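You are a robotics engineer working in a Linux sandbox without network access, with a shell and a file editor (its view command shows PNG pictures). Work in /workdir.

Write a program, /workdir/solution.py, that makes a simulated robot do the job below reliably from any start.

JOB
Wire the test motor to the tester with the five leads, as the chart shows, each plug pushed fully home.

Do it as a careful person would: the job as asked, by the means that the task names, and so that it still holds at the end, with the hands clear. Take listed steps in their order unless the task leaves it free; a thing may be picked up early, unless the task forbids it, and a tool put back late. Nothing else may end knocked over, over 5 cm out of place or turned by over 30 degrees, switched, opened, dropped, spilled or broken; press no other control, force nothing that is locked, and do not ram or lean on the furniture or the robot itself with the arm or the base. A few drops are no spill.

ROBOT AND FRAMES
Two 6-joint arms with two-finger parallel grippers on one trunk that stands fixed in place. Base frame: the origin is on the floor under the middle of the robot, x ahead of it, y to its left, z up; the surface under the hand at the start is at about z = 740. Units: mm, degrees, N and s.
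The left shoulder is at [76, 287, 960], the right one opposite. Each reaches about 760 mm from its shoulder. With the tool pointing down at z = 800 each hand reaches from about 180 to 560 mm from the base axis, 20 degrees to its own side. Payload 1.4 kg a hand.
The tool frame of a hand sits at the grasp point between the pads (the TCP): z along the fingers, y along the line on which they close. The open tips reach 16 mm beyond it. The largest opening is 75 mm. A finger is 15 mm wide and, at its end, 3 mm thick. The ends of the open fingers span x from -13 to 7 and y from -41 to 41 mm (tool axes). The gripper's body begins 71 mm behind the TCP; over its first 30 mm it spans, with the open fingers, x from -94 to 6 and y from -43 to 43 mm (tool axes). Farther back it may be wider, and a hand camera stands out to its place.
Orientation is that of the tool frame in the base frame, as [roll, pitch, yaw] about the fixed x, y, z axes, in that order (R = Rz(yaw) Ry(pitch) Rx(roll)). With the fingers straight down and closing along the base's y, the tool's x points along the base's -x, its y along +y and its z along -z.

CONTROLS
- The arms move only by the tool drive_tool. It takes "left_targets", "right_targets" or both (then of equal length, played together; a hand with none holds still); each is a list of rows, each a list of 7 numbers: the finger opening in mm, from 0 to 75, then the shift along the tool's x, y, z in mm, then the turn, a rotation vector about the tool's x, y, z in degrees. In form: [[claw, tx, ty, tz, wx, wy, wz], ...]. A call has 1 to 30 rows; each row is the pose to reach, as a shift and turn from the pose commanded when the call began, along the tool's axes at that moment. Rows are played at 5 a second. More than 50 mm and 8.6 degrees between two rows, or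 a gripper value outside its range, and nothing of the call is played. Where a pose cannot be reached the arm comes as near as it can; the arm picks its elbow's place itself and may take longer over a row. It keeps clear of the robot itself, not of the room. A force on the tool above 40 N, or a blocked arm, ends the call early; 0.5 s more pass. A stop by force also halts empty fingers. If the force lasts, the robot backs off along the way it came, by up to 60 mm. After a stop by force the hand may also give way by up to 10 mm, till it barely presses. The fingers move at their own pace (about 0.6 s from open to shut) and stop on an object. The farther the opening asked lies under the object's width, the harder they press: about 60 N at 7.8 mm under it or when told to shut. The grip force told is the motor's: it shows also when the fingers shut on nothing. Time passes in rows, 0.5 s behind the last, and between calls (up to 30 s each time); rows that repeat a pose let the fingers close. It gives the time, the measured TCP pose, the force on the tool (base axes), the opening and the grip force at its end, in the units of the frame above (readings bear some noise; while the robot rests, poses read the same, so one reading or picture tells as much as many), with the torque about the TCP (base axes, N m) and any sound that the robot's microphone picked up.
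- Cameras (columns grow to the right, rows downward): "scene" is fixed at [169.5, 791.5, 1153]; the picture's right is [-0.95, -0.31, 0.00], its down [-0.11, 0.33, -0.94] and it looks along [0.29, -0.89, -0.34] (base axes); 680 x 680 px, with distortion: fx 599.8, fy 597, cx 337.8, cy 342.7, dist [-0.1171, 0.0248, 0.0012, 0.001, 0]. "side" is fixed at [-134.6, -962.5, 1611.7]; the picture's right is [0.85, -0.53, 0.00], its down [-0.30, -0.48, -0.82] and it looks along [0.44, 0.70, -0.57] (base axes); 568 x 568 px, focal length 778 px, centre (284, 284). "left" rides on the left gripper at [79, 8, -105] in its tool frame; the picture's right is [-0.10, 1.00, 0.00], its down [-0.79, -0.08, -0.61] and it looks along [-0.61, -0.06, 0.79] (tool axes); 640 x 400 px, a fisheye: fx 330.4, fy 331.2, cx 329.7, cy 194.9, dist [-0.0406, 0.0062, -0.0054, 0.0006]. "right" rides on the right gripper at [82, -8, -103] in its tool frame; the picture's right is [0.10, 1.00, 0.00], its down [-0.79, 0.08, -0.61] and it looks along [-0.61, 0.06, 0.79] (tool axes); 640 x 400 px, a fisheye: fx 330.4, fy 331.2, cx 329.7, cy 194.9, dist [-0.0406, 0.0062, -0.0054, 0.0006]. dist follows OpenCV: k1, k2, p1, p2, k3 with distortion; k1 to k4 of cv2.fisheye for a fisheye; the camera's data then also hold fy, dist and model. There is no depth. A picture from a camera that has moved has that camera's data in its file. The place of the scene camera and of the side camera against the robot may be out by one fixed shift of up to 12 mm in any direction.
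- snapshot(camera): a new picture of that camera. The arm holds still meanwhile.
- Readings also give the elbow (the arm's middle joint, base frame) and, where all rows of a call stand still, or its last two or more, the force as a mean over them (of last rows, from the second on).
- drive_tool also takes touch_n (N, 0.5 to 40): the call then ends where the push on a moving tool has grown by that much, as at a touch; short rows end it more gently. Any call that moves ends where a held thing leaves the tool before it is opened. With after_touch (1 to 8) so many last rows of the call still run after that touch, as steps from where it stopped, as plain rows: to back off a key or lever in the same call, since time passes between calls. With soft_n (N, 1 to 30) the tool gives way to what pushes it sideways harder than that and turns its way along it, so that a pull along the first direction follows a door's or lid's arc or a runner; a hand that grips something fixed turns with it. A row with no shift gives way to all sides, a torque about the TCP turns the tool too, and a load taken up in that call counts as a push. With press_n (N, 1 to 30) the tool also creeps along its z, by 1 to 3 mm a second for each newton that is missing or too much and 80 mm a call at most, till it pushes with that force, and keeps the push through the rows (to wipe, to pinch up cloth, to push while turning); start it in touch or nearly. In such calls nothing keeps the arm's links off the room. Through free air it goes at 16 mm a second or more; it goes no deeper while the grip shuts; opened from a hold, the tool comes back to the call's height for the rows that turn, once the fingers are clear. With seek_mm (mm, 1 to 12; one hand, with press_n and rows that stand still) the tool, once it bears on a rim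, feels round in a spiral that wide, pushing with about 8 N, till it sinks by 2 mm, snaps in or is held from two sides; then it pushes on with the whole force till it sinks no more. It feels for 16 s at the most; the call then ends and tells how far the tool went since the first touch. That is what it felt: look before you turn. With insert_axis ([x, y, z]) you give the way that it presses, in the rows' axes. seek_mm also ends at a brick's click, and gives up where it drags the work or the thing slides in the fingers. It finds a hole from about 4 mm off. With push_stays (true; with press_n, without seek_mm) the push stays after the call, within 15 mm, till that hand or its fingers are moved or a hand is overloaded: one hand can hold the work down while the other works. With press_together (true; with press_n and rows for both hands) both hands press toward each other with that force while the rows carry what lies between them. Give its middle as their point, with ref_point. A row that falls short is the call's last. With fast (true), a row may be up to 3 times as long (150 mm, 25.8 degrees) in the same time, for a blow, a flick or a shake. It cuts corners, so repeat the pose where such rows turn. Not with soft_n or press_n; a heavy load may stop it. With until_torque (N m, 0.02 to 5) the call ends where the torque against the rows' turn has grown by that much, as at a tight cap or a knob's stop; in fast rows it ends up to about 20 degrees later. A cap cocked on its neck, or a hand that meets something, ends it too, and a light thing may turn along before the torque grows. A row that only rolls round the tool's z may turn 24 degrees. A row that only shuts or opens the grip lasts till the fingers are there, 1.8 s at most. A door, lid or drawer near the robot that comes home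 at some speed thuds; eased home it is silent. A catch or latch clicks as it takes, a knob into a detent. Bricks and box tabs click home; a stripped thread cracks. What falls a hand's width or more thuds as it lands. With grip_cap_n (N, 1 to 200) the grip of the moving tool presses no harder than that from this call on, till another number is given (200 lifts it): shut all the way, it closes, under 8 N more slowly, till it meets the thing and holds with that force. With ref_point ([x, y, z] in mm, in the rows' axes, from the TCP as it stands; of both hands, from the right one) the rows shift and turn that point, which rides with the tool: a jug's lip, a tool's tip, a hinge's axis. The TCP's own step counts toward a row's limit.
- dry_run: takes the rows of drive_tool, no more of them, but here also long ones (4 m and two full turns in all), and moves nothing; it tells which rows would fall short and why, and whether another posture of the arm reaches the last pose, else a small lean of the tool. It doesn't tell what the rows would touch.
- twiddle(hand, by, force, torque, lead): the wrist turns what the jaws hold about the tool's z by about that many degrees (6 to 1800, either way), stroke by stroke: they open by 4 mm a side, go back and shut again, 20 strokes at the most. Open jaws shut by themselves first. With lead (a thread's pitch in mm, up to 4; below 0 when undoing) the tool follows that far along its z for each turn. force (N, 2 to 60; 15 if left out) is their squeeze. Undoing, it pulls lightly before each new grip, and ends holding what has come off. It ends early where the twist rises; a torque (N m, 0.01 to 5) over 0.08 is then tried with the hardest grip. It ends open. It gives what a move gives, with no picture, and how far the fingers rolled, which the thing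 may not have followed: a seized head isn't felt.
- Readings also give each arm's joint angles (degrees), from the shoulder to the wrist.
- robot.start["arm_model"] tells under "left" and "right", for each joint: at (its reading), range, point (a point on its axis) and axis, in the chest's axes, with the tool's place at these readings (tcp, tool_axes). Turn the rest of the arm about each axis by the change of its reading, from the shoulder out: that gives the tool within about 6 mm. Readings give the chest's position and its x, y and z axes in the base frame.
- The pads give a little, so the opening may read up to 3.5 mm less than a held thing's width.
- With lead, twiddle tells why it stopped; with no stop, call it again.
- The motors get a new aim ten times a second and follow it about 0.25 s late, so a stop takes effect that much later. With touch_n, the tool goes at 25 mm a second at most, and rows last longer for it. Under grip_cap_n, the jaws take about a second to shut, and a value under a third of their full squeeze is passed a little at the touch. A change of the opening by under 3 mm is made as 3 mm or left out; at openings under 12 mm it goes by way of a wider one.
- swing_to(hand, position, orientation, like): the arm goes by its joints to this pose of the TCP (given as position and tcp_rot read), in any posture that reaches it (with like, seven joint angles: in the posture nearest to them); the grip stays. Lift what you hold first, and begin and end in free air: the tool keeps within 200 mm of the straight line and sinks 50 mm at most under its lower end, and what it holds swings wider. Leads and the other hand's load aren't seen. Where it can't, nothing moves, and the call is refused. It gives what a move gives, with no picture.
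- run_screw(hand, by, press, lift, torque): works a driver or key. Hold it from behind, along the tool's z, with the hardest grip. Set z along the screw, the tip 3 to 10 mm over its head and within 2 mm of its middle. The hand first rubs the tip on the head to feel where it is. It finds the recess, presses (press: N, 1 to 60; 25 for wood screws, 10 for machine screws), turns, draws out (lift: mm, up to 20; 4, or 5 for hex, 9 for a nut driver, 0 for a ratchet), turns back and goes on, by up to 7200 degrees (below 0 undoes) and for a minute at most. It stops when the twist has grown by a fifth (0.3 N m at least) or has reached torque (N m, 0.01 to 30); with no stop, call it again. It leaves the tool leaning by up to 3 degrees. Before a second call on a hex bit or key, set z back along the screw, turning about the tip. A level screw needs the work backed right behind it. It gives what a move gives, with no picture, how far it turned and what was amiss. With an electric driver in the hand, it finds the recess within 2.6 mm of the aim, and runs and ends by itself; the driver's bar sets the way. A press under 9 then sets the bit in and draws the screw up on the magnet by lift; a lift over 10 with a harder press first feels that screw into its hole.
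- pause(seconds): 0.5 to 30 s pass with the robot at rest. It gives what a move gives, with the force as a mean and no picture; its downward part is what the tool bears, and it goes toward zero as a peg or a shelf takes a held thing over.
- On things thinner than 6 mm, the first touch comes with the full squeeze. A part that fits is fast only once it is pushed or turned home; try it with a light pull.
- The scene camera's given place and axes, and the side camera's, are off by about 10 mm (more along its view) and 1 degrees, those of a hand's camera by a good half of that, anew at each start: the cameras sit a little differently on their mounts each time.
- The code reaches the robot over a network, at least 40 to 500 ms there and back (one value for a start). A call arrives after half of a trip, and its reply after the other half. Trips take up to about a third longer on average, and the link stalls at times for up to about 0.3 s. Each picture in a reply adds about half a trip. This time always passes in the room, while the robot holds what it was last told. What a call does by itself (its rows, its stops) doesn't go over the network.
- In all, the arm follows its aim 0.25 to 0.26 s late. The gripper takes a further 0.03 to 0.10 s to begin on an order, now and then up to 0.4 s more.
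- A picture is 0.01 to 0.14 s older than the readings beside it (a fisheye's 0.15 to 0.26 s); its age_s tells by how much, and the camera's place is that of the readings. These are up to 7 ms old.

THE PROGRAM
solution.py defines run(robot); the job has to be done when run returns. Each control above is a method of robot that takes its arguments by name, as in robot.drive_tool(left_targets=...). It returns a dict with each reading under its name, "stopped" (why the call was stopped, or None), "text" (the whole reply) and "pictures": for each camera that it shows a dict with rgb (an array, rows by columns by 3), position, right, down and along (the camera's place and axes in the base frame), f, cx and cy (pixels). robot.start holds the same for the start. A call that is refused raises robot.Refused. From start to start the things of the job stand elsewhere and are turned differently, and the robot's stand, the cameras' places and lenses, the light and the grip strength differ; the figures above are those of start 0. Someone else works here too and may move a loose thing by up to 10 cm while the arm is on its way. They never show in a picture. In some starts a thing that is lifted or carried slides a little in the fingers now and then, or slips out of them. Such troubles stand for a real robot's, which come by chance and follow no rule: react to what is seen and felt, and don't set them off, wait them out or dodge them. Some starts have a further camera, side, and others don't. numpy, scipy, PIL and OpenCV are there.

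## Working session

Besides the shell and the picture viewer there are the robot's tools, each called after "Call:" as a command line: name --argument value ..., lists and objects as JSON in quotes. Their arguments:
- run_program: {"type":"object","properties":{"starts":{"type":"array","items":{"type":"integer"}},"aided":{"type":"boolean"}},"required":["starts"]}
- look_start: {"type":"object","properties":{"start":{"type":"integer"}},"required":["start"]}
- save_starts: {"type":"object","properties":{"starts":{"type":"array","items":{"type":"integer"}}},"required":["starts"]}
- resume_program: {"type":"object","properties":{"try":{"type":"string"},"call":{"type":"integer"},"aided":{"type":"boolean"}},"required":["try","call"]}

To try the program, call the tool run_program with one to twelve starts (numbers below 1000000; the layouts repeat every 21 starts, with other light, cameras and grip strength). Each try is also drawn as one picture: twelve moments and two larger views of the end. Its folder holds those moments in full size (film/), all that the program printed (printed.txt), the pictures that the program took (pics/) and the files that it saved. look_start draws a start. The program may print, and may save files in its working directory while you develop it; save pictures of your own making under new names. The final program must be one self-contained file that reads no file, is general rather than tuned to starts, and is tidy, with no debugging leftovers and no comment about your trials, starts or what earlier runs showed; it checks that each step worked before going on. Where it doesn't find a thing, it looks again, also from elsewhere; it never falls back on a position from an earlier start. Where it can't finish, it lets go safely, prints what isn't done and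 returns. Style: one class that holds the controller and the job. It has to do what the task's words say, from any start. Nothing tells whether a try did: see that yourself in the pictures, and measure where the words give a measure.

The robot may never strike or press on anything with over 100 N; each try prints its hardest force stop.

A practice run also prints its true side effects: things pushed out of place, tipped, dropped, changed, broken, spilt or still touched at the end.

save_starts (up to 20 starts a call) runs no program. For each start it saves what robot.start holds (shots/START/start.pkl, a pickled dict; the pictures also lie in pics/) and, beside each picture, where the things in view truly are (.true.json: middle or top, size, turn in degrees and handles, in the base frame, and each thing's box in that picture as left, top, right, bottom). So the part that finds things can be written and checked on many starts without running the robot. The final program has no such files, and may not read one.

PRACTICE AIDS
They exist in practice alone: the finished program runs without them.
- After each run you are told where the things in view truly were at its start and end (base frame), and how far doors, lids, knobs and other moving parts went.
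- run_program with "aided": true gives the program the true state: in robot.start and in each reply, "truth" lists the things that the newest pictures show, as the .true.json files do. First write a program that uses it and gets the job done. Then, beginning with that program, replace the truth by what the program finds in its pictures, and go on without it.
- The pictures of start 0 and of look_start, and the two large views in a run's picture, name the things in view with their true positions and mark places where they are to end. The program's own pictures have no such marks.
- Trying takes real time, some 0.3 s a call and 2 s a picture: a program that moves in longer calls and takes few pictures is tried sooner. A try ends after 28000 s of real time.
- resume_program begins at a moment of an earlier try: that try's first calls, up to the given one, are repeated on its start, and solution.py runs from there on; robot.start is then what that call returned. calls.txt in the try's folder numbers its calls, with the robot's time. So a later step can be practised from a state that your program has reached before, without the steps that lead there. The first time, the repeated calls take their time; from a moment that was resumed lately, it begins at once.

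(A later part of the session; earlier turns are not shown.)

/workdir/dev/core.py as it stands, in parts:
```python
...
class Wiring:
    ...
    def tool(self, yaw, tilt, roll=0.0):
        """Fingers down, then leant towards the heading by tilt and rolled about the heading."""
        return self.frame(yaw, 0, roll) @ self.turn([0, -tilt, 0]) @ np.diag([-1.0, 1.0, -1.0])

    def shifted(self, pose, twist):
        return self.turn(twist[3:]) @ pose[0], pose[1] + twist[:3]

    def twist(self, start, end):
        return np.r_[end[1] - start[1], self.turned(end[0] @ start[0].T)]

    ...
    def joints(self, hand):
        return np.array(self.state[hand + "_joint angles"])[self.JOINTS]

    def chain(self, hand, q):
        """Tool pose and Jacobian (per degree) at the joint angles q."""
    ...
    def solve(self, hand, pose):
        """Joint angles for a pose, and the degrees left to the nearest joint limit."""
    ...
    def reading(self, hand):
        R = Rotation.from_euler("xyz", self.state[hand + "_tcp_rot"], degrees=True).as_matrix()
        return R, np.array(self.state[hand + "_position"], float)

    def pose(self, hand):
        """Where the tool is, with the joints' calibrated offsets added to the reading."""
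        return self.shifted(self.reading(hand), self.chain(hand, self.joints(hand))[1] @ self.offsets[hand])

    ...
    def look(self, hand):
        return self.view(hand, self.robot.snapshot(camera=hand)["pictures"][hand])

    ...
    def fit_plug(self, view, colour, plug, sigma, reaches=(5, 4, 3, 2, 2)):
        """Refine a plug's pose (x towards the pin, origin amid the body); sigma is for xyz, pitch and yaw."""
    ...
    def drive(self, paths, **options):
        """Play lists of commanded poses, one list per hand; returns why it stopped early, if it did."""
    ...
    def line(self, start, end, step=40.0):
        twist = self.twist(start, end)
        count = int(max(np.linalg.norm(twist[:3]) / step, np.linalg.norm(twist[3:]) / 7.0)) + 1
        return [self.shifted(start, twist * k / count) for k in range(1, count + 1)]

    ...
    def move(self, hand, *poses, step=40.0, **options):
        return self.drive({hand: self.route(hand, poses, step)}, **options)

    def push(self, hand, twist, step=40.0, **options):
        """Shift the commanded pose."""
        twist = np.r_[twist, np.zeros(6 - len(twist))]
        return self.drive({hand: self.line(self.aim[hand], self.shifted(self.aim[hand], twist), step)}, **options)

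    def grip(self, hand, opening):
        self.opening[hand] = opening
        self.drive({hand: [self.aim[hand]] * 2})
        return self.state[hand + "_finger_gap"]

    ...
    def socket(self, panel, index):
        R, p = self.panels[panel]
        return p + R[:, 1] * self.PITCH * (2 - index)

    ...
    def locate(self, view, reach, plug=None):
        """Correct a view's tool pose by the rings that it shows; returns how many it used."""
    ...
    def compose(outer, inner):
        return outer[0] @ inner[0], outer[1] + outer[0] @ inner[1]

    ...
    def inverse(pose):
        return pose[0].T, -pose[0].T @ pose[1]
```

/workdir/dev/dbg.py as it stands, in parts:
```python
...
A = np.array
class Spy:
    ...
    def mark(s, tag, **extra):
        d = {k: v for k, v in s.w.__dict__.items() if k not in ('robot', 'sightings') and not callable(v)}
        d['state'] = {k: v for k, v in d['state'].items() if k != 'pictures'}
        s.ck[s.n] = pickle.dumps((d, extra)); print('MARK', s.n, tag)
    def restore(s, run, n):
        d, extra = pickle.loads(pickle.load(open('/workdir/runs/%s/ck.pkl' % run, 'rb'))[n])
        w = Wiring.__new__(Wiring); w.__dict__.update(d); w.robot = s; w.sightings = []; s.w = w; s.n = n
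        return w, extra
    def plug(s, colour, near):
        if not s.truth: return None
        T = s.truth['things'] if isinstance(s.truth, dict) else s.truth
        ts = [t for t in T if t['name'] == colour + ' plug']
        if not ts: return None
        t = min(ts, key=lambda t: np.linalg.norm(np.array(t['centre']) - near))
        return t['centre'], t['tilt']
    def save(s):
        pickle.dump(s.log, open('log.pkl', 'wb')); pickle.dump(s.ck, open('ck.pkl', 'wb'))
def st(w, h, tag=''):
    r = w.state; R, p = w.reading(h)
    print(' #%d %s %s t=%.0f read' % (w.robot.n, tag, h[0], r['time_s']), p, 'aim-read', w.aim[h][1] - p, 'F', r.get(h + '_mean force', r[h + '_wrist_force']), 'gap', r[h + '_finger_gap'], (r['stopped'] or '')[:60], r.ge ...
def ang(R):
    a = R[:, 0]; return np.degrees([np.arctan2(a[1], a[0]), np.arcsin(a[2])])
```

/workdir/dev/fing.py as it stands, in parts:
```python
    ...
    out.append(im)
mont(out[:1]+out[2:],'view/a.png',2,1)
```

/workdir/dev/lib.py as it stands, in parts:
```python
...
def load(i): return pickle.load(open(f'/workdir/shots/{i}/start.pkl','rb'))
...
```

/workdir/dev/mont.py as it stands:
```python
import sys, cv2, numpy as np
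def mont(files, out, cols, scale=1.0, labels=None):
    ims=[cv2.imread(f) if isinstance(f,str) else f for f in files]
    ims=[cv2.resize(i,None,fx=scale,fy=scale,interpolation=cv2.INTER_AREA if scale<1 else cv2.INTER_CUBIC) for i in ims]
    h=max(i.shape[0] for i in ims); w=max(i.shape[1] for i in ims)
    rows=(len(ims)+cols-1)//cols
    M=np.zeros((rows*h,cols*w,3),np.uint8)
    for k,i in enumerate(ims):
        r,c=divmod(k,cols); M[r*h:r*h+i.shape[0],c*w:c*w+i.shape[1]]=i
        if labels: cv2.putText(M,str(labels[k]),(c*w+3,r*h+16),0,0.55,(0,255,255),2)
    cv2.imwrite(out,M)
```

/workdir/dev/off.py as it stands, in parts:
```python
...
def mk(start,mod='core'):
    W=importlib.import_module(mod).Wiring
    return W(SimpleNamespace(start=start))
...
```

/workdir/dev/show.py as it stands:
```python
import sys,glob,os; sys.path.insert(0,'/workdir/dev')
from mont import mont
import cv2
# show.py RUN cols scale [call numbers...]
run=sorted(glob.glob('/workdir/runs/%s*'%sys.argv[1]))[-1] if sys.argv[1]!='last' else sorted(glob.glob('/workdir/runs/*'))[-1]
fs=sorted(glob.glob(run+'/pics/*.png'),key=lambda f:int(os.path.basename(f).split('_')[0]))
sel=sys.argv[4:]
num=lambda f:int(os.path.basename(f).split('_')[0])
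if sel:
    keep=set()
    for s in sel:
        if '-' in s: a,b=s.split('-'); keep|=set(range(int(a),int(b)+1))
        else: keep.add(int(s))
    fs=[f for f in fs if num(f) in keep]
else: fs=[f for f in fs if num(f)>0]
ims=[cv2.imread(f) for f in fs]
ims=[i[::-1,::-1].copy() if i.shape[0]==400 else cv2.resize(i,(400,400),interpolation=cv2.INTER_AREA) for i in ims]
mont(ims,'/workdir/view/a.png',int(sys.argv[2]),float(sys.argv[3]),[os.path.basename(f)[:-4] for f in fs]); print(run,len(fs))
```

```bash
cd /workdir && head -24 runs/009_start0/printed.txt | cut -c1-160; cat > dev/an1.py <<'E'
from off import *
import sys
log=pickle.load(open('/workdir/runs/009_start0/log.pkl','rb'))
w=mk(load(0)); h='left'
def ikq(pose,q):
    q=q.copy()
    for _ in range(10):
        P,J=w.chain(h,q); q+=np.linalg.solve(J,w.twist(P,pose))
    return q
for n,name,k,r,aim in log[3:]:
    if name!='drive_tool': continue
    w.state=r; q=w.joints(h); P,J=w.chain(h,q); rd=w.reading(h)
    dq=np.linalg.solve(w.chain(h,q+0.5*np.linalg.solve(J,w.twist(rd,aim[h])))[1],w.twist(rd,aim[h]))
    F=np.array(r.get(h+'_mean force',r[h+'_wrist_force'])); T=np.array(r[h+'_torque'])
    tau=np.degrees(J[:3]).T@F/1000+J[3:].T@T
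    print(n,'dq',dq,'tau',-tau,'T',T)
print(q, w.twist(P,rd))
E
cd dev; python3 an1.py
```

```text
 #24 swing l t=32 read [397.2 327.4 832.4] aim-read [3.2 0.  7. ] F [0.0, 0.6, -0.9] gap 11.5  
 #25 swing r t=33 read [ 423.3 -443.2  840.2] aim-read [ 2.6 -1.   7.9] F [0.7, -0.3, -0.3] gap 11.5  
: [0.7, -0.3, -0.3]
right_torque: [0.03, -0.06, -0.04]
right_finger_gap: 11.5
right_grip_force: 60.2
right_joint angles: [-12.3, 23.4, 0.0, 112.2, 27.7, 124.4, 60.1]
right_elbow: [182.1, -327.0, 1202.3]
chest position: [0.0, 0.0, 960.0]
chest axes: [[1.0, 0.0, 0.0], [0.0, 1.0, 0.0], [0.0, 0.0, 1.0]]
 #26  l t=37 read [462.9   0.1 800. ] aim-read [ 3.1 -3.9 -1.6] F [-3.1, 1.1, 0.8] gap 11.5  
MARK 27 standoff
 #29  l t=40 read [483.9   8.2 800.4] aim-read [ 4.3 -2.5 -3.1] F [-2.13, 1.25, 0.65] gap 11.5  
 #30  l t=41 read [484.9   7.4 798.8] aim-read [ 6.3 -1.7 -1.5] F [-3.23, 1.56, 0.16] gap 11.5  
 #31  l t=43 read [485.3   7.3 797.6] aim-read [ 8.9 -1.6 -0.3] F [-3.67, 1.58, 0.31] gap 11.5  
 #32  l t=44 read [485.8   7.  796.5] aim-read [11.4 -1.3  0.8] F [-4.85, 1.81, 1.13] gap 11.5  
 #33  l t=46 read [486.    7.1 795.4] aim-read [14.2 -1.4  1.9] F [-5.29, 1.67, 0.81] gap 11.5  
 #34  l t=48 read [486.3   6.7 793.4] aim-read [16.9 -1.   3.9] F [-4.47, 1.24, 0.62] gap 11.5  
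 #35  l t=49 read [486.5   6.5 792.3] aim-read [19.7 -0.8  5. ] F [-5.61, 1.47, 0.48] gap 11.5  
 #36  l t=51 read [486.8   6.4 790.8] aim-read [22.4 -0.7  6.5] F [-6.47, 1.7, 0.78] gap 11.5  
 #37  l t=52 read [487.2   6.2 790.4] aim-read [25.  -0.5  6.9] F [-6.69, 1.61, 1.01] gap 11.5  
 #38  l t=54 read [487.8   5.7 788.3] aim-read [27.4 -0.   9. ] F [-6.95, 1.32, 1.29] gap 11.5  
 #39  l t=55 read [487.9   5.9 788.2] aim-read [27.3  2.8  9.1] F [-5.57, -0.06, 1.17] gap 11.5  
 #40  l t=57 read [488.3   6.5 787.9] aim-read [26.9  5.2  9.4] F [-4.0, -1.35, 0.9] gap 11.5  
28 dq [-0.06  1.06 -0.68 -0.13 -0.53 -0.3 ] tau [-0.65  0.04  0.1   0.06  0.2  -0.12] T [0.   0.02 0.08]
29 dq [-0.27  1.21 -1.48  0.17 -0.7  -0.43] tau [-0.07 -0.08 -0.67 -0.48 -0.02  0.03] T [0.   0.01 0.02]
30 dq [-0.43  1.12 -1.59  0.09 -0.56 -0.43] tau [-0.26 -0.46 -1.16 -0.73  0.04  0.04] T [-0.01 -0.02  0.02]
31 dq [-0.51  1.18 -1.79 -0.19 -0.23 -0.33] tau [-0.35 -0.43 -1.22 -0.78  0.05  0.01] T [-0.02 -0.04  0.05]
32 dq [-0.66  1.08 -1.59 -0.95 -0.13 -0.45] tau [-0.62 -0.19 -1.32 -0.92  0.08  0.04] T [ 0.   -0.08  0.03]
33 dq [-0.76  1.13 -1.68 -1.47  0.14 -0.39] tau [-0.81 -0.44 -1.57 -1.07  0.2   0.02] T [-0.01  0.    0.03]
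34 dq [-0.89  1.05 -1.84 -1.7   0.38 -0.41] tau [-0.73 -0.43 -1.34 -0.92  0.19 -0.  ] T [0.   0.03 0.05]
35 dq [-1.06  1.06 -1.92 -2.19  0.45 -0.56] tau [-0.96 -0.62 -1.69 -1.12  0.24 -0.01] T [-0.01 -0.03  0.06]
36 dq [-1.13  1.12 -2.22 -2.35  0.79 -0.5 ] tau [-1.14 -0.64 -1.91 -1.31  0.29  0.02] T [ 0.   -0.01  0.04]
37 dq [-1.28  1.03 -1.84 -3.41  0.88 -0.52] tau [-1.25 -0.54 -1.87 -1.31  0.34  0.01] T [-0.02 -0.01  0.03]
38 dq [-1.31  0.63 -1.22 -4.53  1.38 -0.56] tau [-1.46 -0.47 -1.84 -1.36  0.4   0.02] T [0.02 0.02 0.02]
39 dq [-1.46  0.32 -0.65 -4.79  1.6  -0.68] tau [-1.62 -0.2  -1.21 -0.93  0.48 -0.06] T [0.   0.04 0.04]
40 dq [-1.53 -0.04  0.01 -5.11  1.95 -0.65] tau [-1.77 -0.04 -0.64 -0.55  0.56 -0.05] T [ 0.03  0.08 -0.02]
41 dq [-1.75 -0.38  0.58 -5.39  1.87 -0.75] tau [-2.52  1.21  0.11 -0.29  0.47 -0.  ] T [ 0.21 -0.2   0.  ]
42 dq [-1.49 -0.02 -0.12 -4.98  2.01 -0.52] tau [-2.04  0.49 -0.8  -0.76  0.42 -0.06] T [ 0.07 -0.18  0.06]
43 dq [-1.25  0.32 -0.8  -4.57  2.16 -0.31] tau [-1.75  0.1  -1.36 -1.04  0.34 -0.06] T [ 0.01 -0.24  0.09]
44 dq [-1.    0.69 -1.5  -4.16  2.3  -0.09] tau [-1.22 -0.39 -1.71 -1.16  0.27 -0.06] T [-0.07 -0.2   0.09]
45 dq [-0.75  0.86 -1.72 -4.36  2.3  -0.23] tau [-1.26 -0.47 -2.1  -1.38  0.2  -0.1 ] T [-0.11 -0.36  0.16]
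46 dq [-0.6   0.84 -1.51 -5.02  2.09 -0.41] tau [-0.62 -0.4  -2.08 -1.43  0.03 -0.03] T [-0.1  -0.28  0.13]
47 dq [-0.49  0.99 -1.69 -5.22  1.91 -0.31] tau [-0.62 -0.44 -2.02 -1.46  0.14 -0.03] T [-0.09 -0.08  0.11]
48 dq [-0.75  0.59 -0.95 -5.64  1.76 -0.55] tau [-1.15  0.06 -1.37 -1.09  0.27 -0.06] T [-0.07 -0.12  0.08]
49 dq [-1.01  0.22 -0.19 -6.1   1.61 -0.77] tau [-1.45  0.54 -0.69 -0.71  0.25 -0.05] T [ 0.05 -0.16  0.08]
50 dq [-1.29 -0.04  0.19 -6.1   1.41 -0.87] tau [-1.9   1.5   0.26 -0.25  0.29 -0.07] T [ 0.12 -0.21  0.07]
51 dq [-1.08 -0.32  0.36 -5.52  1.6  -0.66] tau [-1.58  0.95 -0.04 -0.32  0.29 -0.07] T [ 0.08 -0.13  0.07]
52 dq [-0.89 -0.64  0.52 -4.9   1.6  -0.54] tau [-1.46  1.15  0.22 -0.16  0.28 -0.05] T [ 0.05 -0.12  0.02]
53 dq [-0.73 -0.87  0.45 -4.06  1.72 -0.34] tau [-1.08  0.76  0.29  0.01  0.2  -0.04] T [ 0.06 -0.1   0.02]
54 dq [-0.59 -1.22  0.83 -3.75  1.7  -0.2 ] tau [-1.13  0.36  0.12 -0.03  0.29 -0.05] T [ 0.06 -0.01  0.01]
55 dq [-0.37 -1.46  0.88 -3.04  1.8  -0.03] tau [-0.63 -0.07  0.12  0.09  0.29 -0.07] T [-0.04  0.08 -0.02]
56 dq [-0.22 -1.58  0.75 -2.21  1.77  0.18] tau [-0.33 -0.35  0.07  0.13  0.18 -0.06] T [0.   0.08 0.  ]
57 dq [-0.11 -1.43  0.6  -1.83  1.41  0.22] tau [-0.31 -0.04  0.37  0.27  0.15 -0.01] T [ 0.02  0.05 -0.04]
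58 dq [ 0.01 -1.22  0.4  -1.24  1.18  0.35] tau [-0.23 -0.01  0.4   0.29  0.13 -0.08] T [-0.01  0.06  0.02]
59 dq [ 0.13 -1.2   0.4  -0.83  0.9   0.44] tau [0.06 0.09 0.58 0.42 0.02 0.  ] T [ 0.   -0.01 -0.05]
60 dq [ 0.3  -1.23  0.52 -0.74  0.8   0.47] tau [-0.07 -0.05  0.43  0.31  0.08 -0.03] T [ 0.01  0.05 -0.01]
[ 38.3  44.9  91.7  11.2 108.5  28.9] [ 0.46  0.51 -0.06  0.08  0.    0.05]
```

```bash
cd /workdir && python3 - <<'E'
s=open('dev/core.py').read()
s+='''
    def moved(self, hand, turns):
        """The pose that the hand would read with its joints turned from where they are."""
        q = self.joints(hand)
        return self.shifted(self.reading(hand), self.twist(self.chain(hand, q)[0], self.chain(hand, q + turns)[0]))

    def turns(self, hand, pose):
        """The joint turns that lead from the hand's reading to a pose."""
        turns = np.zeros(6)
        for _ in range(4):
            turns += np.linalg.solve(self.chain(hand, self.joints(hand) + turns)[1], self.twist(self.moved(hand, turns), pose))
        return turns
'''
open('dev/core.py','w').write(s)
E
cat > dev/exp.py <<'E'
def run(robot):
    robot=Spy(robot); w,x=robot.restore('009_start0',27); h='left'
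    np.set_printoptions(precision=2)
    w.push(h,[-30,0,20]); st(w,h)
    f=open('j.txt','w')
    q0=w.joints(h); P0=w.reading(h); c=w.turns(h,w.aim[h]); base=w.chain(h,q0)[0]
    sg=A([1,1,-1,1,1,1.])
    for d in [0]+[.15]*14+[-.15]*28+[.3]*14:
        c=c+d*sg
        w.drive({h:[w.shifted(P0,w.twist(base,w.chain(h,q0+c)[0]))]*2})
        print(d,c,-w.turns(h,P0),w.joints(h)-q0,file=f)
    f.close(); robot.save()
E
cat dev/core.py dev/dbg.py dev/exp.py > solution.py
```

```text
(no output)
```

Call:
resume_program --try "009_start0" --call 27

```text
start 0: the program ran to its end; ended at 114 s after 58 calls; force stops 0; side effects: mt blue lead b is still touched; mt yellow lead a is still touched; picture: runs/010_start0/film.png
truly, at the start (base frame, mm): brown lead middle [423.0, -13.0, 742.0]; brown plug middle [426.0, 261.0, 746.0], turned -20.0 degrees; brown plug middle [421.0, -287.0, 746.0], turned -18.0 degrees; blue lead middle [363.0, -181.0, 743.0]; blue plug middle [283.0, 81.0, 747.0], turned -167.0 degrees; blue plug middle [429.0, -448.0, 746.0], turned 7.0 degrees; green lead middle [480.0, -40.0, 742.0]; green plug middle [472.0, 234.0, 746.0], turned -4.0 degrees; green plug middle [488.0, -314.0, 746.0], turned -166.0 degrees; red lead middle [315.0, 57.0, 742.0]; red plug middle [316.0, 330.0, 746.0], turned -149.0 degrees; red plug middle [322.0, -215.0, 746.0], turned 2.0 degrees; yellow lead middle [402.0, 74.0, 743.0]; yellow plug middle [409.0, 346.0, 746.0], turned -158.0 degrees; yellow plug middle [456.0, -189.0, 747.0], turned 122.0 degrees
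truly, at the end (base frame, mm): brown lead middle [423.0, -13.0, 742.0]; brown plug middle [426.0, 261.0, 746.0], turned -20.0 degrees; brown plug middle [421.0, -287.0, 746.0], turned -20.0 degrees; blue lead middle [362.0, -189.0, 766.0]; blue plug middle [288.0, 72.0, 747.0], turned -165.0 degrees; blue plug middle [426.0, -447.0, 826.0], turned -180.0 degrees; green lead middle [480.0, -40.0, 742.0]; green plug middle [472.0, 234.0, 746.0], turned -5.0 degrees; green plug middle [488.0, -314.0, 746.0], turned -166.0 degrees; red lead middle [315.0, 57.0, 742.0]; red plug middle [316.0, 330.0, 746.0], turned -140.0 degrees; red plug middle [322.0, -215.0, 747.0], turned 5.0 degrees; yellow lead middle [381.0, -37.0, 752.0]; yellow plug middle [448.0, -6.0, 801.0], turned -30.0 degrees; yellow plug middle [468.0, -180.0, 747.0], turned -137.0 degrees; yellow t-shirt middle [525.0, -686.0, 775.0], its own corners (two of the hem, then the upper outer ends) [[530.0, -606.0, 742.0], [548.0, -682.0, 741.0], [427.0, -703.0, 741.0], [598.0, -626.0, 743.0]], the middle of its top edge [472.0, -778.0, 742.0], 17% lying open
 #28  l t=38 read [435.8  -1.  809.6] aim-read [ 0.17 -2.8   8.81] F [0.6, -1.0, -0.7] gap 11.5
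```

```bash
cd /workdir && python3 - <<'E'
import re,numpy as np,glob
import matplotlib; matplotlib.use('Agg')
import matplotlib.pyplot as P
d=sorted(glob.glob('runs/*'))[-1]
D=np.array([[float(x) for x in re.findall(r'-?\d+\.?\d*(?:e-?\d+)?',l)] for l in open(d+'/j.txt')])
f,a=P.subplots(2,3,figsize=(15,8))
for j in range(6):
    x=a.flat[j]; x.plot(D[:,1+j],D[:,7+j],'.-'); x.plot(D[:,1+j],D[:,13+j],'x'); x.grid(); x.set_title('J%d'%(j+1))
P.tight_layout(); P.savefig('view/a.png',dpi=80)
E
```

```text
Traceback (most recent call last):
  File "<stdin>", line 2, in <module>
ModuleNotFoundError: No module named 'matplotlib'
```

```bash
cd /workdir && cat > dev/plot.py <<'E'
import cv2,numpy as np
COL=[(200,60,0),(0,0,220),(0,150,0),(160,0,160),(0,160,200),(80,80,80)]
def panel(series,title='',W=480,H=340):
    im=np.full((H,W,3),255,np.uint8)
    X=np.concatenate([np.asarray(s[0],float) for s in series]); Y=np.concatenate([np.asarray(s[1],float) for s in series])
    x0,x1,y0,y1=X.min(),X.max()+1e-9,Y.min(),Y.max()+1e-9
    px=lambda x,y:(int(45+(x-x0)/(x1-x0)*(W-55)),int(H-22-(y-y0)/(y1-y0)*(H-45)))
    def ticks(a,b):
        s=10**np.floor(np.log10((b-a)/4)); s*=[1,2,5,10][np.searchsorted([1.5,3.5,7.5],(b-a)/5/s)]
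        return np.arange(np.ceil(a/s),np.floor(b/s)+1)*s
    for t in ticks(x0,x1): cv2.line(im,px(t,y0),px(t,y1),(220,)*3); cv2.putText(im,'%g'%round(t,4),(px(t,0)[0]-10,H-6),0,.4,(0,0,0))
    for t in ticks(y0,y1): cv2.line(im,px(x0,t),px(x1,t),(220,)*3); cv2.putText(im,'%g'%round(t,4),(2,px(0,t)[1]+4),0,.4,(0,0,0))
    for k,s in enumerate(series):
        P=[px(x,y) for x,y in zip(s[0],s[1])]
        for p in P: cv2.circle(im,p,2,COL[k%6],-1)
        if len(s)<3: cv2.polylines(im,[np.array(P)],False,COL[k%6],1,cv2.LINE_AA)
    cv2.putText(im,title,(50,15),0,.5,(0,0,0)); return im
E
cd dev; python3 - <<'E'
import re,numpy as np,glob
from plot import *; from mont import mont
d=sorted(glob.glob('../runs/*'))[-1]
D=np.array([[float(x) for x in re.findall(r'-?\d+\.?\d*(?:e[-+]?\d+)?',l)] for l in open(d+'/j.txt')])
mont([panel([(D[:,1+j],D[:,7+j]),(D[:,1+j],D[:,13+j],0)],'J%d'%(j+1)) for j in range(6)],'../view/a.png',3)
E
```

```text
(no output)
```

View /workdir/view/a.png

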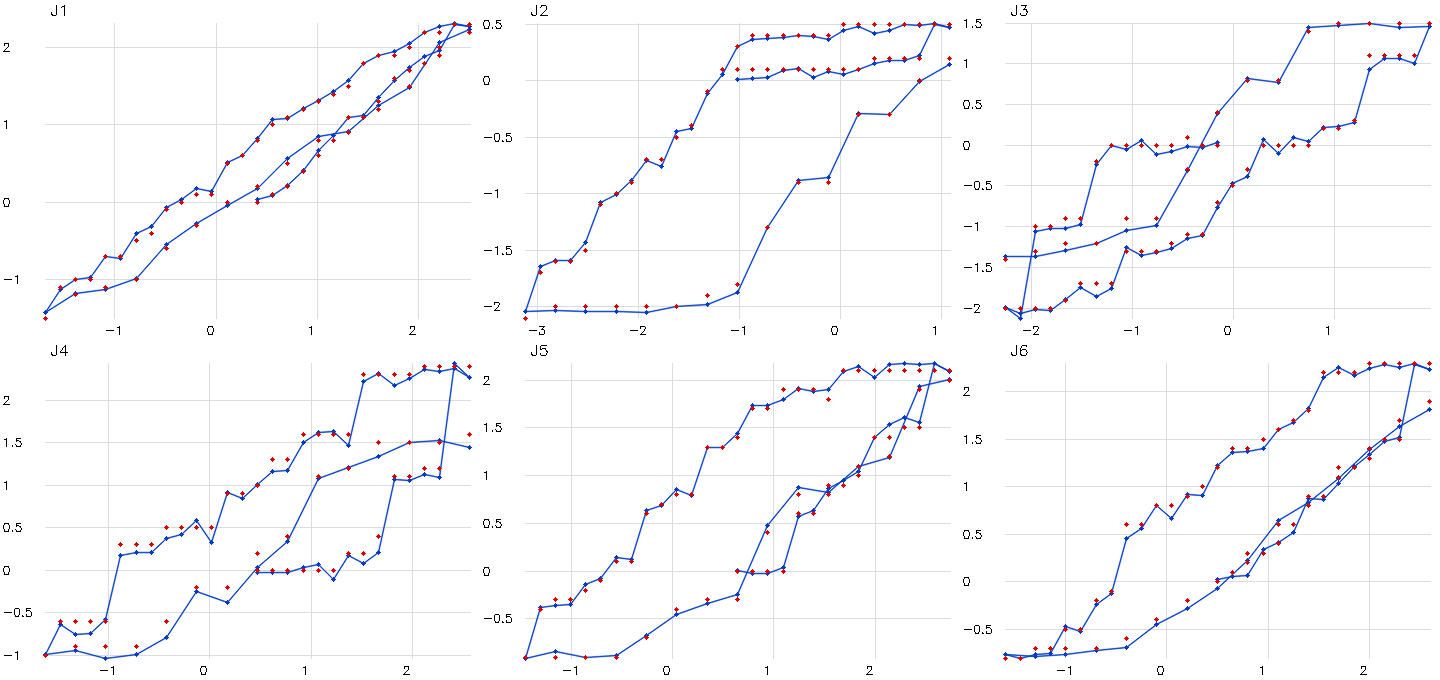

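```bash
cd /workdir && cat > dev/exp.py <<'E'
def run(robot):
    robot=Spy(robot); w,x=robot.restore('009_start0',27); h='left'
    np.set_printoptions(precision=2)
    w.push(h,[-20,0,10]); st(w,h)
    f=open('j.txt','w')
    q0=w.joints(h); P0=w.reading(h); c=w.turns(h,w.aim[h]); base=w.chain(h,q0)[0]
    tip=w.compose(x['held'],(np.eye(3),A([31,0,0.])))
    T0=w.compose(P0,tip)
    at=lambda c:w.shifted(P0,w.twist(base,w.chain(h,q0+c)[0]))
    fw=w.turns(h,w.shifted(P0,A([20,0,0,0,0,0.]))); print('forward 20',fw)
    fric=A([.3,1.05,.6,.5,.65,.6]); sg=np.sign(fw)
    rng=np.random.default_rng(0)
    for mode,(dist,rows,least) in enumerate(((15,2,1.0),(15,5,1.0),(25,3,1.5))):
      for k in range(9):
        d=A([0,rng.uniform(-1.5,1.5),rng.uniform(-1.5,1.5),0,0,0])
        g=w.turns(h,w.shifted(P0,d))-w.turns(h,P0)
        run=sg*np.maximum(np.abs(fw)*dist/20,least)
        path=[at(g-run-sg*fric)]*3+[at(g-run*(1-i/rows)+sg*fric) for i in range(1,rows+1)]
        w.drive({h:path+path[-1:]})
        print(mode,w.compose(w.reading(h),tip)[1]-T0[1]-d[:3],-w.turns(h,P0)-g,file=f)
    f.close(); robot.save(); print(open('j.txt').read())
E
cat dev/core.py dev/dbg.py dev/exp.py > solution.py
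```

```text
(no output)
```

Call:
resume_program --try "009_start0" --call 27

```text
start 0: the program ran to its end; ended at 103 s after 28 calls; force stops 0; side effects: mt blue lead b is still touched; mt yellow lead a is still touched; picture: runs/011_start0/film.png
truly, at the start (base frame, mm): brown lead middle [423.0, -13.0, 742.0]; brown plug middle [426.0, 261.0, 746.0], turned -20.0 degrees; brown plug middle [421.0, -287.0, 746.0], turned -18.0 degrees; blue lead middle [363.0, -181.0, 743.0]; blue plug middle [283.0, 81.0, 747.0], turned -167.0 degrees; blue plug middle [429.0, -448.0, 746.0], turned 7.0 degrees; green lead middle [480.0, -40.0, 742.0]; green plug middle [472.0, 234.0, 746.0], turned -4.0 degrees; green plug middle [488.0, -314.0, 746.0], turned -166.0 degrees; red lead middle [315.0, 57.0, 742.0]; red plug middle [316.0, 330.0, 746.0], turned -149.0 degrees; red plug middle [322.0, -215.0, 746.0], turned 2.0 degrees; yellow lead middle [402.0, 74.0, 743.0]; yellow plug middle [409.0, 346.0, 746.0], turned -158.0 degrees; yellow plug middle [456.0, -189.0, 747.0], turned 122.0 degrees
truly, at the end (base frame, mm): brown lead middle [423.0, -13.0, 742.0]; brown plug middle [426.0, 261.0, 746.0], turned -20.0 degrees; brown plug middle [421.0, -287.0, 746.0], turned -20.0 degrees; blue lead middle [362.0, -189.0, 766.0]; blue plug middle [287.0, 72.0, 747.0], turned -164.0 degrees; blue plug middle [426.0, -447.0, 826.0], turned 179.0 degrees; green lead middle [480.0, -40.0, 742.0]; green plug middle [472.0, 234.0, 746.0], turned -5.0 degrees; green plug middle [488.0, -314.0, 746.0], turned -166.0 degrees; red lead middle [315.0, 57.0, 742.0]; red plug middle [316.0, 330.0, 746.0], turned -140.0 degrees; red plug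 middle [322.0, -215.0, 746.0], turned 1.0 degrees; yellow lead middle [383.0, -33.0, 750.0]; yellow plug middle [460.0, 10.0, 778.0], turned -23.0 degrees; yellow plug middle [468.0, -180.0, 747.0], turned -137.0 degrees; yellow t-shirt middle [525.0, -686.0, 775.0], its own corners (two of the hem, then the upper outer ends) [[530.0, -606.0, 742.0], [548.0, -682.0, 741.0], [427.0, -703.0, 741.0], [598.0, -626.0, 743.0]], the middle of its top edge [472.0, -778.0, 742.0], 17% lying open
 #28  l t=38 read [443.7   2.6 796.7] aim-read [ 2.27 -6.4  11.71] F [0.5, -0.9, -1.1] gap 11.5  
forward 20 [-1.73  2.66 -4.77  1.41 -0.82 -1.67]
0 [-1.5   0.1  -1.71] [ 0.11 -0.02  0.5  -0.46  0.02  0.18]
0 [ 1.6  -0.76 -0.75] [-0.14  0.28 -0.28 -0.19 -0.23 -0.19]
0 [ 0.07  2.49 -2.12] [-0.2   0.09  0.34 -0.27  0.02  0.06]
0 [ 0.7   0.81 -3.39] [-0.17  0.34  0.33 -0.8  -0.16 -0.2 ]
0 [-0.75  0.6  -3.66] [ 0.04  0.45  0.02 -0.14  0.08 -0.07]
0 [-0.37 -1.11 -0.33] [ 0.13  0.05  0.08 -0.24  0.03 -0.1 ]
0 [-0.43 -0.85 -1.28] [ 0.07  0.21 -0.1  -0.03 -0.07  0.01]
0 [ 1.53  1.41 -1.75] [-0.23  0.21  0.17 -0.56 -0.03 -0.49]
0 [ 2.    0.8  -0.32] [-0.24  0.22 -0.3   0.01 -0.08 -0.3 ]
1 [ 0.18  0.16 -2.44] [-0.01  0.41 -0.15 -0.08  0.05 -0.01]
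1 [ 0.82  0.86 -2.69] [-0.08  0.38  0.1  -0.49  0.15  0.02]
1 [ 1.25  0.49 -1.9 ] [-0.2   0.4  -0.33  0.04 -0.19 -0.36]
1 [-1.03  1.56 -1.73] [ 0.02  0.07  0.25 -0.02  0.19  0.14]
1 [-0.63  0.38 -1.92] [ 0.03  0.19  0.11 -0.13  0.03  0.09]
1 [ 0.4   0.33 -2.25] [-0.05  0.3   0.06 -0.36  0.01 -0.12]
1 [-0.62  0.76 -2.34] [ 0.04  0.27  0.06 -0.07  0.15  0.06]
1 [-0.45 -0.68 -1.92] [ 0.03  0.29 -0.13 -0.01 -0.15  0.  ]
1 [ 0.25  0.12 -2.29] [-0.07  0.37 -0.18 -0.04 -0.13 -0.24]
2 [-0.5   0.31 -2.58] [-0.06  0.38 -0.25  0.27 -0.18  0.11]
2 [-0.42 -0.07 -2.75] [ 0.1   0.45 -0.15 -0.02  0.17 -0.05]
2 [ 0.25  0.05 -3.02] [-0.03  0.52 -0.27 -0.02 -0.03 -0.17]
2 [-0.88  0.81 -3.65] [-0.06  0.34  0.19 -0.26 -0.17 -0.03]
2 [ 0.1   0.77 -2.67] [-0.02  0.34  0.1  -0.33  0.14 -0.13]
2 [-0.93  2.03 -5.25] [-0.05  0.42  0.57 -0.75  0.12  0.14]
2 [-1.02  0.08 -1.77] [ 0.14  0.23 -0.03  0.09  0.19 -0.01]
2 [-1.47  0.89 -2.45] [ 0.03  0.18  0.13  0.07 -0.03 -0.14]
2 [-0.9   0.56 -3.27] [ 0.04  0.24  0.46 -0.65  0.05 -0.03]
```

```bash
cd /workdir && cat > dev/exp.py <<'E'
FRIC=A([.3,.85,.6,.5,.65,.6]); K=np.radians([80,80,80,10,10,10.])*1000
def run(robot):
    robot=Spy(robot); w,x=robot.restore('009_start0',27); h='left'; colour='yellow'
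    held,bias=x['held'],x['bias']; S=w.socket('tester',4)
    def target(off): return w.compose((np.eye(3),S-[31+off,0,0]),w.inverse(held))
    def see(tag):
        nonlocal bias,held
        v=w.look(h); t0=v.tool; v.tool=w.shifted(v.tool,bias)
        seen=w.locate(v,6,held); bias=w.twist(t0,v.tool)
        pl,f=w.fit_plug(v,colour,w.compose(v.tool,held),(1,.5,1,2,1),(3,2,2)); now=w.compose(w.inverse(v.tool),pl)
        F=w.tool(0,38).T
        pl=w.compose(v.tool,held); e=pl[1]+31*pl[0][:,0]-S
        print(tag,'tip',e,'ypr',ang(pl[0]),'bias',bias,'held',F.T@(now[1]-w.FINGERTIP),ang(F.T@now[0]),robot.plug(colour,pl[1]),'F',w.state.get(h+'_mean force'),w.state.get('sound',''))
        return v,e
    v,e=see('start'); learn=np.zeros(6)
    for k in range(5):
        goal=w.shifted(target(2),-bias+learn); g=w.turns(h,goal)
        fw=g-w.turns(h,w.shifted(goal,A([-15,0,0,0,0,0.]))); sg=np.sign(fw); run=sg*np.maximum(np.abs(fw),1.)
        path=[w.moved(h,g-run-sg*FRIC)]*3+[w.moved(h,g-run*(1-i/5)+sg*FRIC) for i in range(1,6)]
        w.drive({h:path+path[-1:]}); v,e=see('run')
        if np.hypot(e[1],e[2])<.8: break
        learn+=0.8*w.twist(v.tool,target(2))
    robot.mark('aligned',held=held,bias=bias,sg=sg,learn=learn)
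    for force in (0,2,4,6,8,10,12,14,16,18,20,22,24):
        depth=max(e[0],0)+3
        goal=w.shifted(target(-depth),-bias+learn); g=w.turns(h,goal)
        P,J=w.chain(h,w.joints(h)+g); tip=w.compose(P,held); tip=tip[1]+31*tip[0][:,0]
        tau=np.degrees(J[:3]).T@[force,0,0]+J[3:].T@np.cross(tip-P[1],[force,0,0])
        end=w.moved(h,g+sg*FRIC+tau/K)
        w.drive({h:w.line(w.aim[h],end,5)+[end]*2}); v,e=see('%d N'%force)
        if w.state['stopped']: print(w.state['stopped']); break
    print(tau/K)
    robot.mark('pushed',held=held,bias=bias)
    goal=w.reading(h); w.drive({h:w.line(w.aim[h],goal,15)+[goal]}); see('relax')
    w.grip(h,30); w.push(h,[-30,0,20]); see('free')
    robot.save()
E
cat dev/core.py dev/dbg.py dev/exp.py > solution.py
```

```text
(no output)
```

Call:
resume_program --try "009_start0" --call 27 --aided true

```text
start 0: the program ran to its end; ended at 86 s after 34 calls; force stops 0; side effects: mt blue lead b is still touched; picture: runs/012_start0/film.png
truly, at the start (base frame, mm): brown lead middle [423.0, -13.0, 742.0]; brown plug middle [426.0, 261.0, 746.0], turned -20.0 degrees; brown plug middle [421.0, -287.0, 746.0], turned -18.0 degrees; blue lead middle [363.0, -181.0, 743.0]; blue plug middle [283.0, 81.0, 747.0], turned -167.0 degrees; blue plug middle [429.0, -448.0, 746.0], turned 7.0 degrees; green lead middle [480.0, -40.0, 742.0]; green plug middle [472.0, 234.0, 746.0], turned -4.0 degrees; green plug middle [488.0, -314.0, 746.0], turned -166.0 degrees; red lead middle [315.0, 57.0, 742.0]; red plug middle [316.0, 330.0, 746.0], turned -149.0 degrees; red plug middle [322.0, -215.0, 746.0], turned 2.0 degrees; yellow lead middle [402.0, 74.0, 743.0]; yellow plug middle [409.0, 346.0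, 746.0], turned -158.0 degrees; yellow plug middle [456.0, -189.0, 747.0], turned 122.0 degrees
truly, at the end (base frame, mm): brown lead middle [423.0, -13.0, 742.0]; brown plug middle [426.0, 261.0, 746.0], turned -20.0 degrees; brown plug middle [421.0, -287.0, 746.0], turned -20.0 degrees; blue lead middle [362.0, -188.0, 766.0]; blue plug middle [287.0, 73.0, 747.0], turned -165.0 degrees; blue plug middle [425.0, -446.0, 825.0], turned 176.0 degrees; green lead middle [480.0, -40.0, 742.0]; green plug middle [472.0, 234.0, 746.0], turned -4.0 degrees; green plug middle [488.0, -314.0, 746.0], turned -166.0 degrees; red lead middle [315.0, 57.0, 742.0]; red plug middle [316.0, 330.0, 746.0], turned -160.0 degrees; red plug middle [322.0, -215.0, 746.0], turned 1.0 degrees; yellow lead middle [392.0, -37.0, 754.0]; yellow plug middle [511.0, -5.0, 786.0], turned 10.0 degrees; yellow plug middle [465.0, -182.0, 747.0], turned -137.0 degrees; yellow t-shirt middle [525.0, -686.0, 775.0], its own corners (two of the hem, then the upper outer ends) [[530.0, -606.0, 742.0], [548.0, -682.0, 741.0], [427.0, -703.0, 741.0], [598.0, -626.0, 743.0]], the middle of its top edge [472.0, -778.0, 742.0], 17% lying open
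r [0.1 0.3] bias [ 0.8  5.1 -1.6  1.2  0.   3.2] held [ 9.9 -0.2  3. ] [-0.2 -0.7] ([500.0, -5.0, 787.0], 88) F None 
run tip [-0.9  1.  -1.6] ypr [ 0.1 -0.3] bias [ 1.4  5.6 -1.7  1.3  0.   3.3] held [ 9.8 -0.1  3.2] [ 0.3 -0.5] ([501.0, -4.0, 784.0], 87) F None 
run tip [-4.3 -0.7 -0.3] ypr [-0.2  0.2] bias [ 0.8  5.  -1.7  1.2  0.   3.2] held [ 9.9 -0.2  3.1] [ 0.  -0.3] ([498.0, -5.0, 785.0], 87) F None 
MARK 36 aligned
0 N tip [-0.  -0.9 -0.1] ypr [-0.3 -0.1] bias [ 0.6  4.8 -1.9  1.2  0.   3.2] held [ 9.8 -0.2  3.1] [ 0.2 -0.7] ([502.0, -6.0, 785.0], 87) F [-2.72, 1.47, 1.22] 
2 N tip [ 0.5 -0.3  0.1] ypr [-0.5 -0.3] bias [-0.2  4.3 -2.3  1.2  0.   3. ] held [ 9.8 -0.3  3.1] [ 0.1 -0.6] ([502.0, -5.0, 786.0], 87) F [-3.56, 0.62, 1.21] 
4 N tip [ 4.2 -0.   0.9] ypr [-0.3  0. ] bias [-0.8  4.  -3.   1.2  0.   3.1] held [ 9.8 -0.2  3.1] [ 0.  -0.6] ([506.0, -5.0, 786.0], 87) F [-4.72, 1.22, -0.55] 
6 N tip [5.4 0.  0.9] ypr [-0.3 -0.2] bias [-1.6  3.4 -3.2  1.2  0.   3. ] held [ 9.7 -0.1  3.1] [ 0.3 -0.6] ([507.0, -5.0, 787.0], 87) F [-7.59, 1.32, 1.13] 
8 N tip [5.8 0.  0.9] ypr [-0.3 -0.2] bias [-2.6  2.7 -3.8  1.1  0.1  2.8] held [ 9.7 -0.2  3.1] [ 0.2 -0.8] ([508.0, -5.0, 787.0], 87) F [-9.59, 0.96, 0.43] 
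10 N tip [8.6 0.  0.8] ypr [-0.2  0. ] bias [-2.9  2.3 -3.9  1.1  0.1  2.8] held [ 9.7 -0.1  3.1] [ 0.1 -0.6] ([510.0, -5.0, 786.0], 87) F [-11.88, 1.25, -0.26] 
12 N tip [8.8 0.  0.8] ypr [-0.3 -0.1] bias [-3.8  1.9 -4.2  1.1  0.1  2.7] held [ 9.7 -0.1  3.1] [ 0.2 -0.7] ([511.0, -5.0, 786.0], 87) F [-15.12, 1.56, 1.24] 
14 N tip [9.  0.  0.7] ypr [-0.3 -0.3] bias [-4.7  1.2 -4.6  1.1  0.1  2.6] held [ 9.6 -0.2  3.1] [ 0.1 -0.6] ([511.0, -5.0, 787.0], 86) F [-16.74, 1.57, 0.43] 
16 N tip [9.2 0.  0.6] ypr [-0.3 -0.1] bias [-5.4  1.  -5.2  1.1  0.1  2.6] held [ 9.7 -0.2  3.1] [ 0.  -0.6] ([511.0, -5.0, 786.0], 87) F [-18.2, 0.98, 0.42] 
18 N tip [11.   0.6 -0.9] ypr [ 0.  -1.2] bias [ 1.4  4.2 -3.8  1.7  0.   3.4] held [ 9.7 -0.3  3.1] [-0.4 -0.3] ([511.0, -5.0, 786.0], 87) F [-19.79, 0.22, -0.36] 
stopped in row 6 (left hand): the arm was blocked; the commanded pose is now the measured one
[ -4.   -1.7  -3.5 -18.8   9.8  -0.1]
MARK 56 pushed
relax tip [9.5 0.  0.3] ypr [-0.3 -1.1] bias [-0.2  4.3 -2.6  1.2  0.   3. ] held [ 9.7 -0.3  3.1] [-0.1 -0.3] ([511.0, -5.0, 786.0], 87) F [-0.4, -1.28, -0.84] 
free tip [-13.3   5.6  15.8] ypr [-0.1 -1. ] bias [ 1.7  7.8 -2.9  1.3  0.   3.1] held [ 9.6 -0.6  3.4] [0.3 0. ] ([511.0, -5.0, 786.0], 88) F None
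```

```bash
cd /workdir && tail -6 runs/012_start0/calls.txt; cat > dev/exp.py <<'E'
def run(robot):
    robot=Spy(robot); w,x=robot.restore('012_start0',56); h='left'
    w.opening[h]=30; w.state=robot.start; w.aim[h]=w.reading(h)
    S=w.socket('tester',4)
    w.push(h,[-40,0,40]); w.opening[h]=75
    w.move(h,(w.tool(-75,25),S+[-62,10,15])); w.look(h)
    w.move(h,(w.tool(-60,10),S+[-80,10,25])); w.look(h)
    w.move(h,(w.tool(0,0),S+[-100,150,150])); robot.snapshot(camera='scene'); robot.snapshot(camera='side')
    robot.save()
E
cat dev/core.py dev/dbg.py dev/exp.py > solution.py
```

```text
56 79.8 s snapshot
57 81.3 s drive_tool
58 81.8 s snapshot
59 83.6 s drive_tool
60 84.7 s drive_tool
61 85.1 s snapshot
```

Call:
resume_program --try "012_start0" --call 60 --aided true

```text
start 0: the program ran to its end; ended at 96 s after 8 calls; force stops 0; side effects: mt blue lead b is still touched; picture: runs/013_start0/film.png
truly, at the start (base frame, mm): brown lead middle [423.0, -13.0, 742.0]; brown plug middle [426.0, 261.0, 746.0], turned -20.0 degrees; brown plug middle [421.0, -287.0, 746.0], turned -18.0 degrees; blue lead middle [363.0, -181.0, 743.0]; blue plug middle [283.0, 81.0, 747.0], turned -167.0 degrees; blue plug middle [429.0, -448.0, 746.0], turned 7.0 degrees; green lead middle [480.0, -40.0, 742.0]; green plug middle [472.0, 234.0, 746.0], turned -4.0 degrees; green plug middle [488.0, -314.0, 746.0], turned -166.0 degrees; red lead middle [315.0, 57.0, 742.0]; red plug middle [316.0, 330.0, 746.0], turned -149.0 degrees; red plug middle [322.0, -215.0, 746.0], turned 2.0 degrees; yellow lead middle [402.0, 74.0, 743.0]; yellow plug middle [409.0, 346.0, 746.0], turned -158.0 degrees; yellow plug middle [456.0, -189.0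, 747.0], turned 122.0 degrees
truly, at the end (base frame, mm): brown lead middle [423.0, -13.0, 742.0]; brown plug middle [426.0, 261.0, 746.0], turned -20.0 degrees; brown plug middle [421.0, -287.0, 746.0], turned -20.0 degrees; blue lead middle [362.0, -188.0, 766.0]; blue plug middle [287.0, 73.0, 747.0], turned -165.0 degrees; blue plug middle [425.0, -446.0, 825.0], turned 177.0 degrees; green lead middle [480.0, -40.0, 742.0]; green plug middle [472.0, 234.0, 746.0], turned -4.0 degrees; green plug middle [488.0, -314.0, 746.0], turned -166.0 degrees; red lead middle [315.0, 57.0, 742.0]; red plug middle [316.0, 330.0, 746.0], turned -160.0 degrees; red plug middle [322.0, -215.0, 746.0], turned 1.0 degrees; yellow lead middle [392.0, -37.0, 754.0]; yellow plug middle [511.0, -5.0, 786.0], turned 11.0 degrees; yellow plug middle [465.0, -182.0, 747.0], turned -137.0 degrees; yellow t-shirt middle [525.0, -686.0, 775.0], its own corners (two of the hem, then the upper outer ends) [[530.0, -606.0, 742.0], [548.0, -682.0, 741.0], [427.0, -703.0, 741.0], [598.0, -626.0, 743.0]], the middle of its top edge [472.0, -778.0, 742.0], 17% lying open
```

```bash
cd /workdir && python3 dev/show.py last 2 1.2
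```

```text
/workdir/runs/013_start0 4
```

View /workdir/view/a.png

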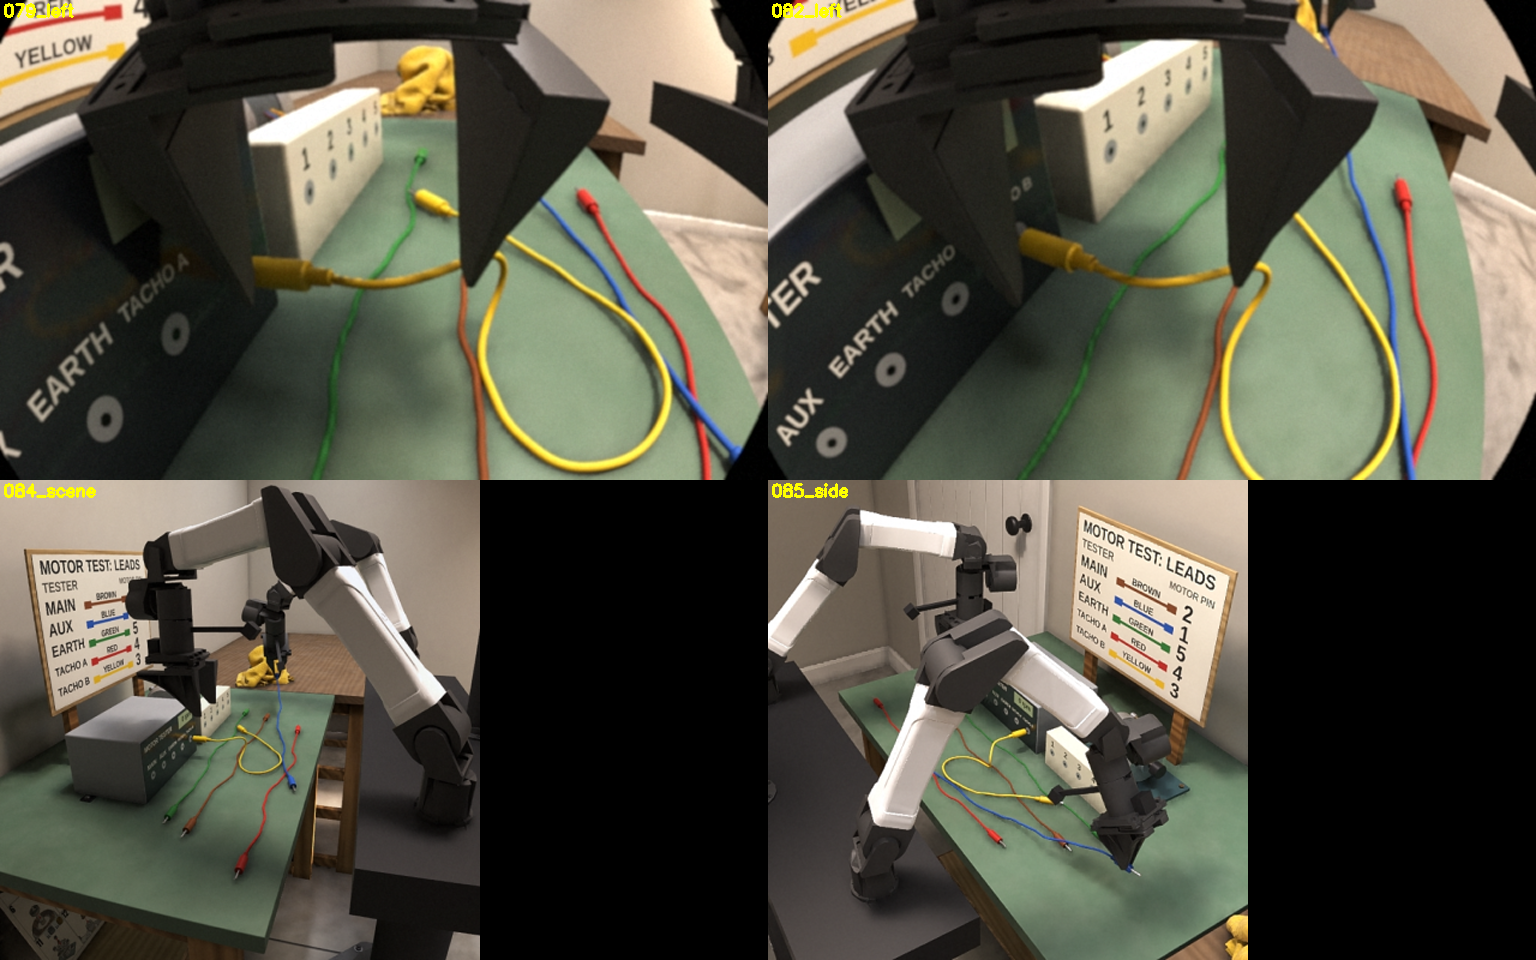

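```bash
cd /workdir && cat > dev/exp.py <<'E'
def run(robot):
    robot=Spy(robot); w,x=robot.restore('012_start0',56); h='left'
    w.opening[h]=30; w.state=robot.start; w.aim[h]=w.reading(h)
    S=w.socket('tester',4)
    w.push(h,[-70,0,40]); w.opening[h]=0
    w.move(h,(w.tool(-50,25),S+[-85,5,20])); w.look(h)
    w.move(h,(w.tool(-75,30),S+[-75,70,30])); w.look(h)
    robot.save()
E
cat dev/core.py dev/dbg.py dev/exp.py > solution.py
```

```text
(no output)
```

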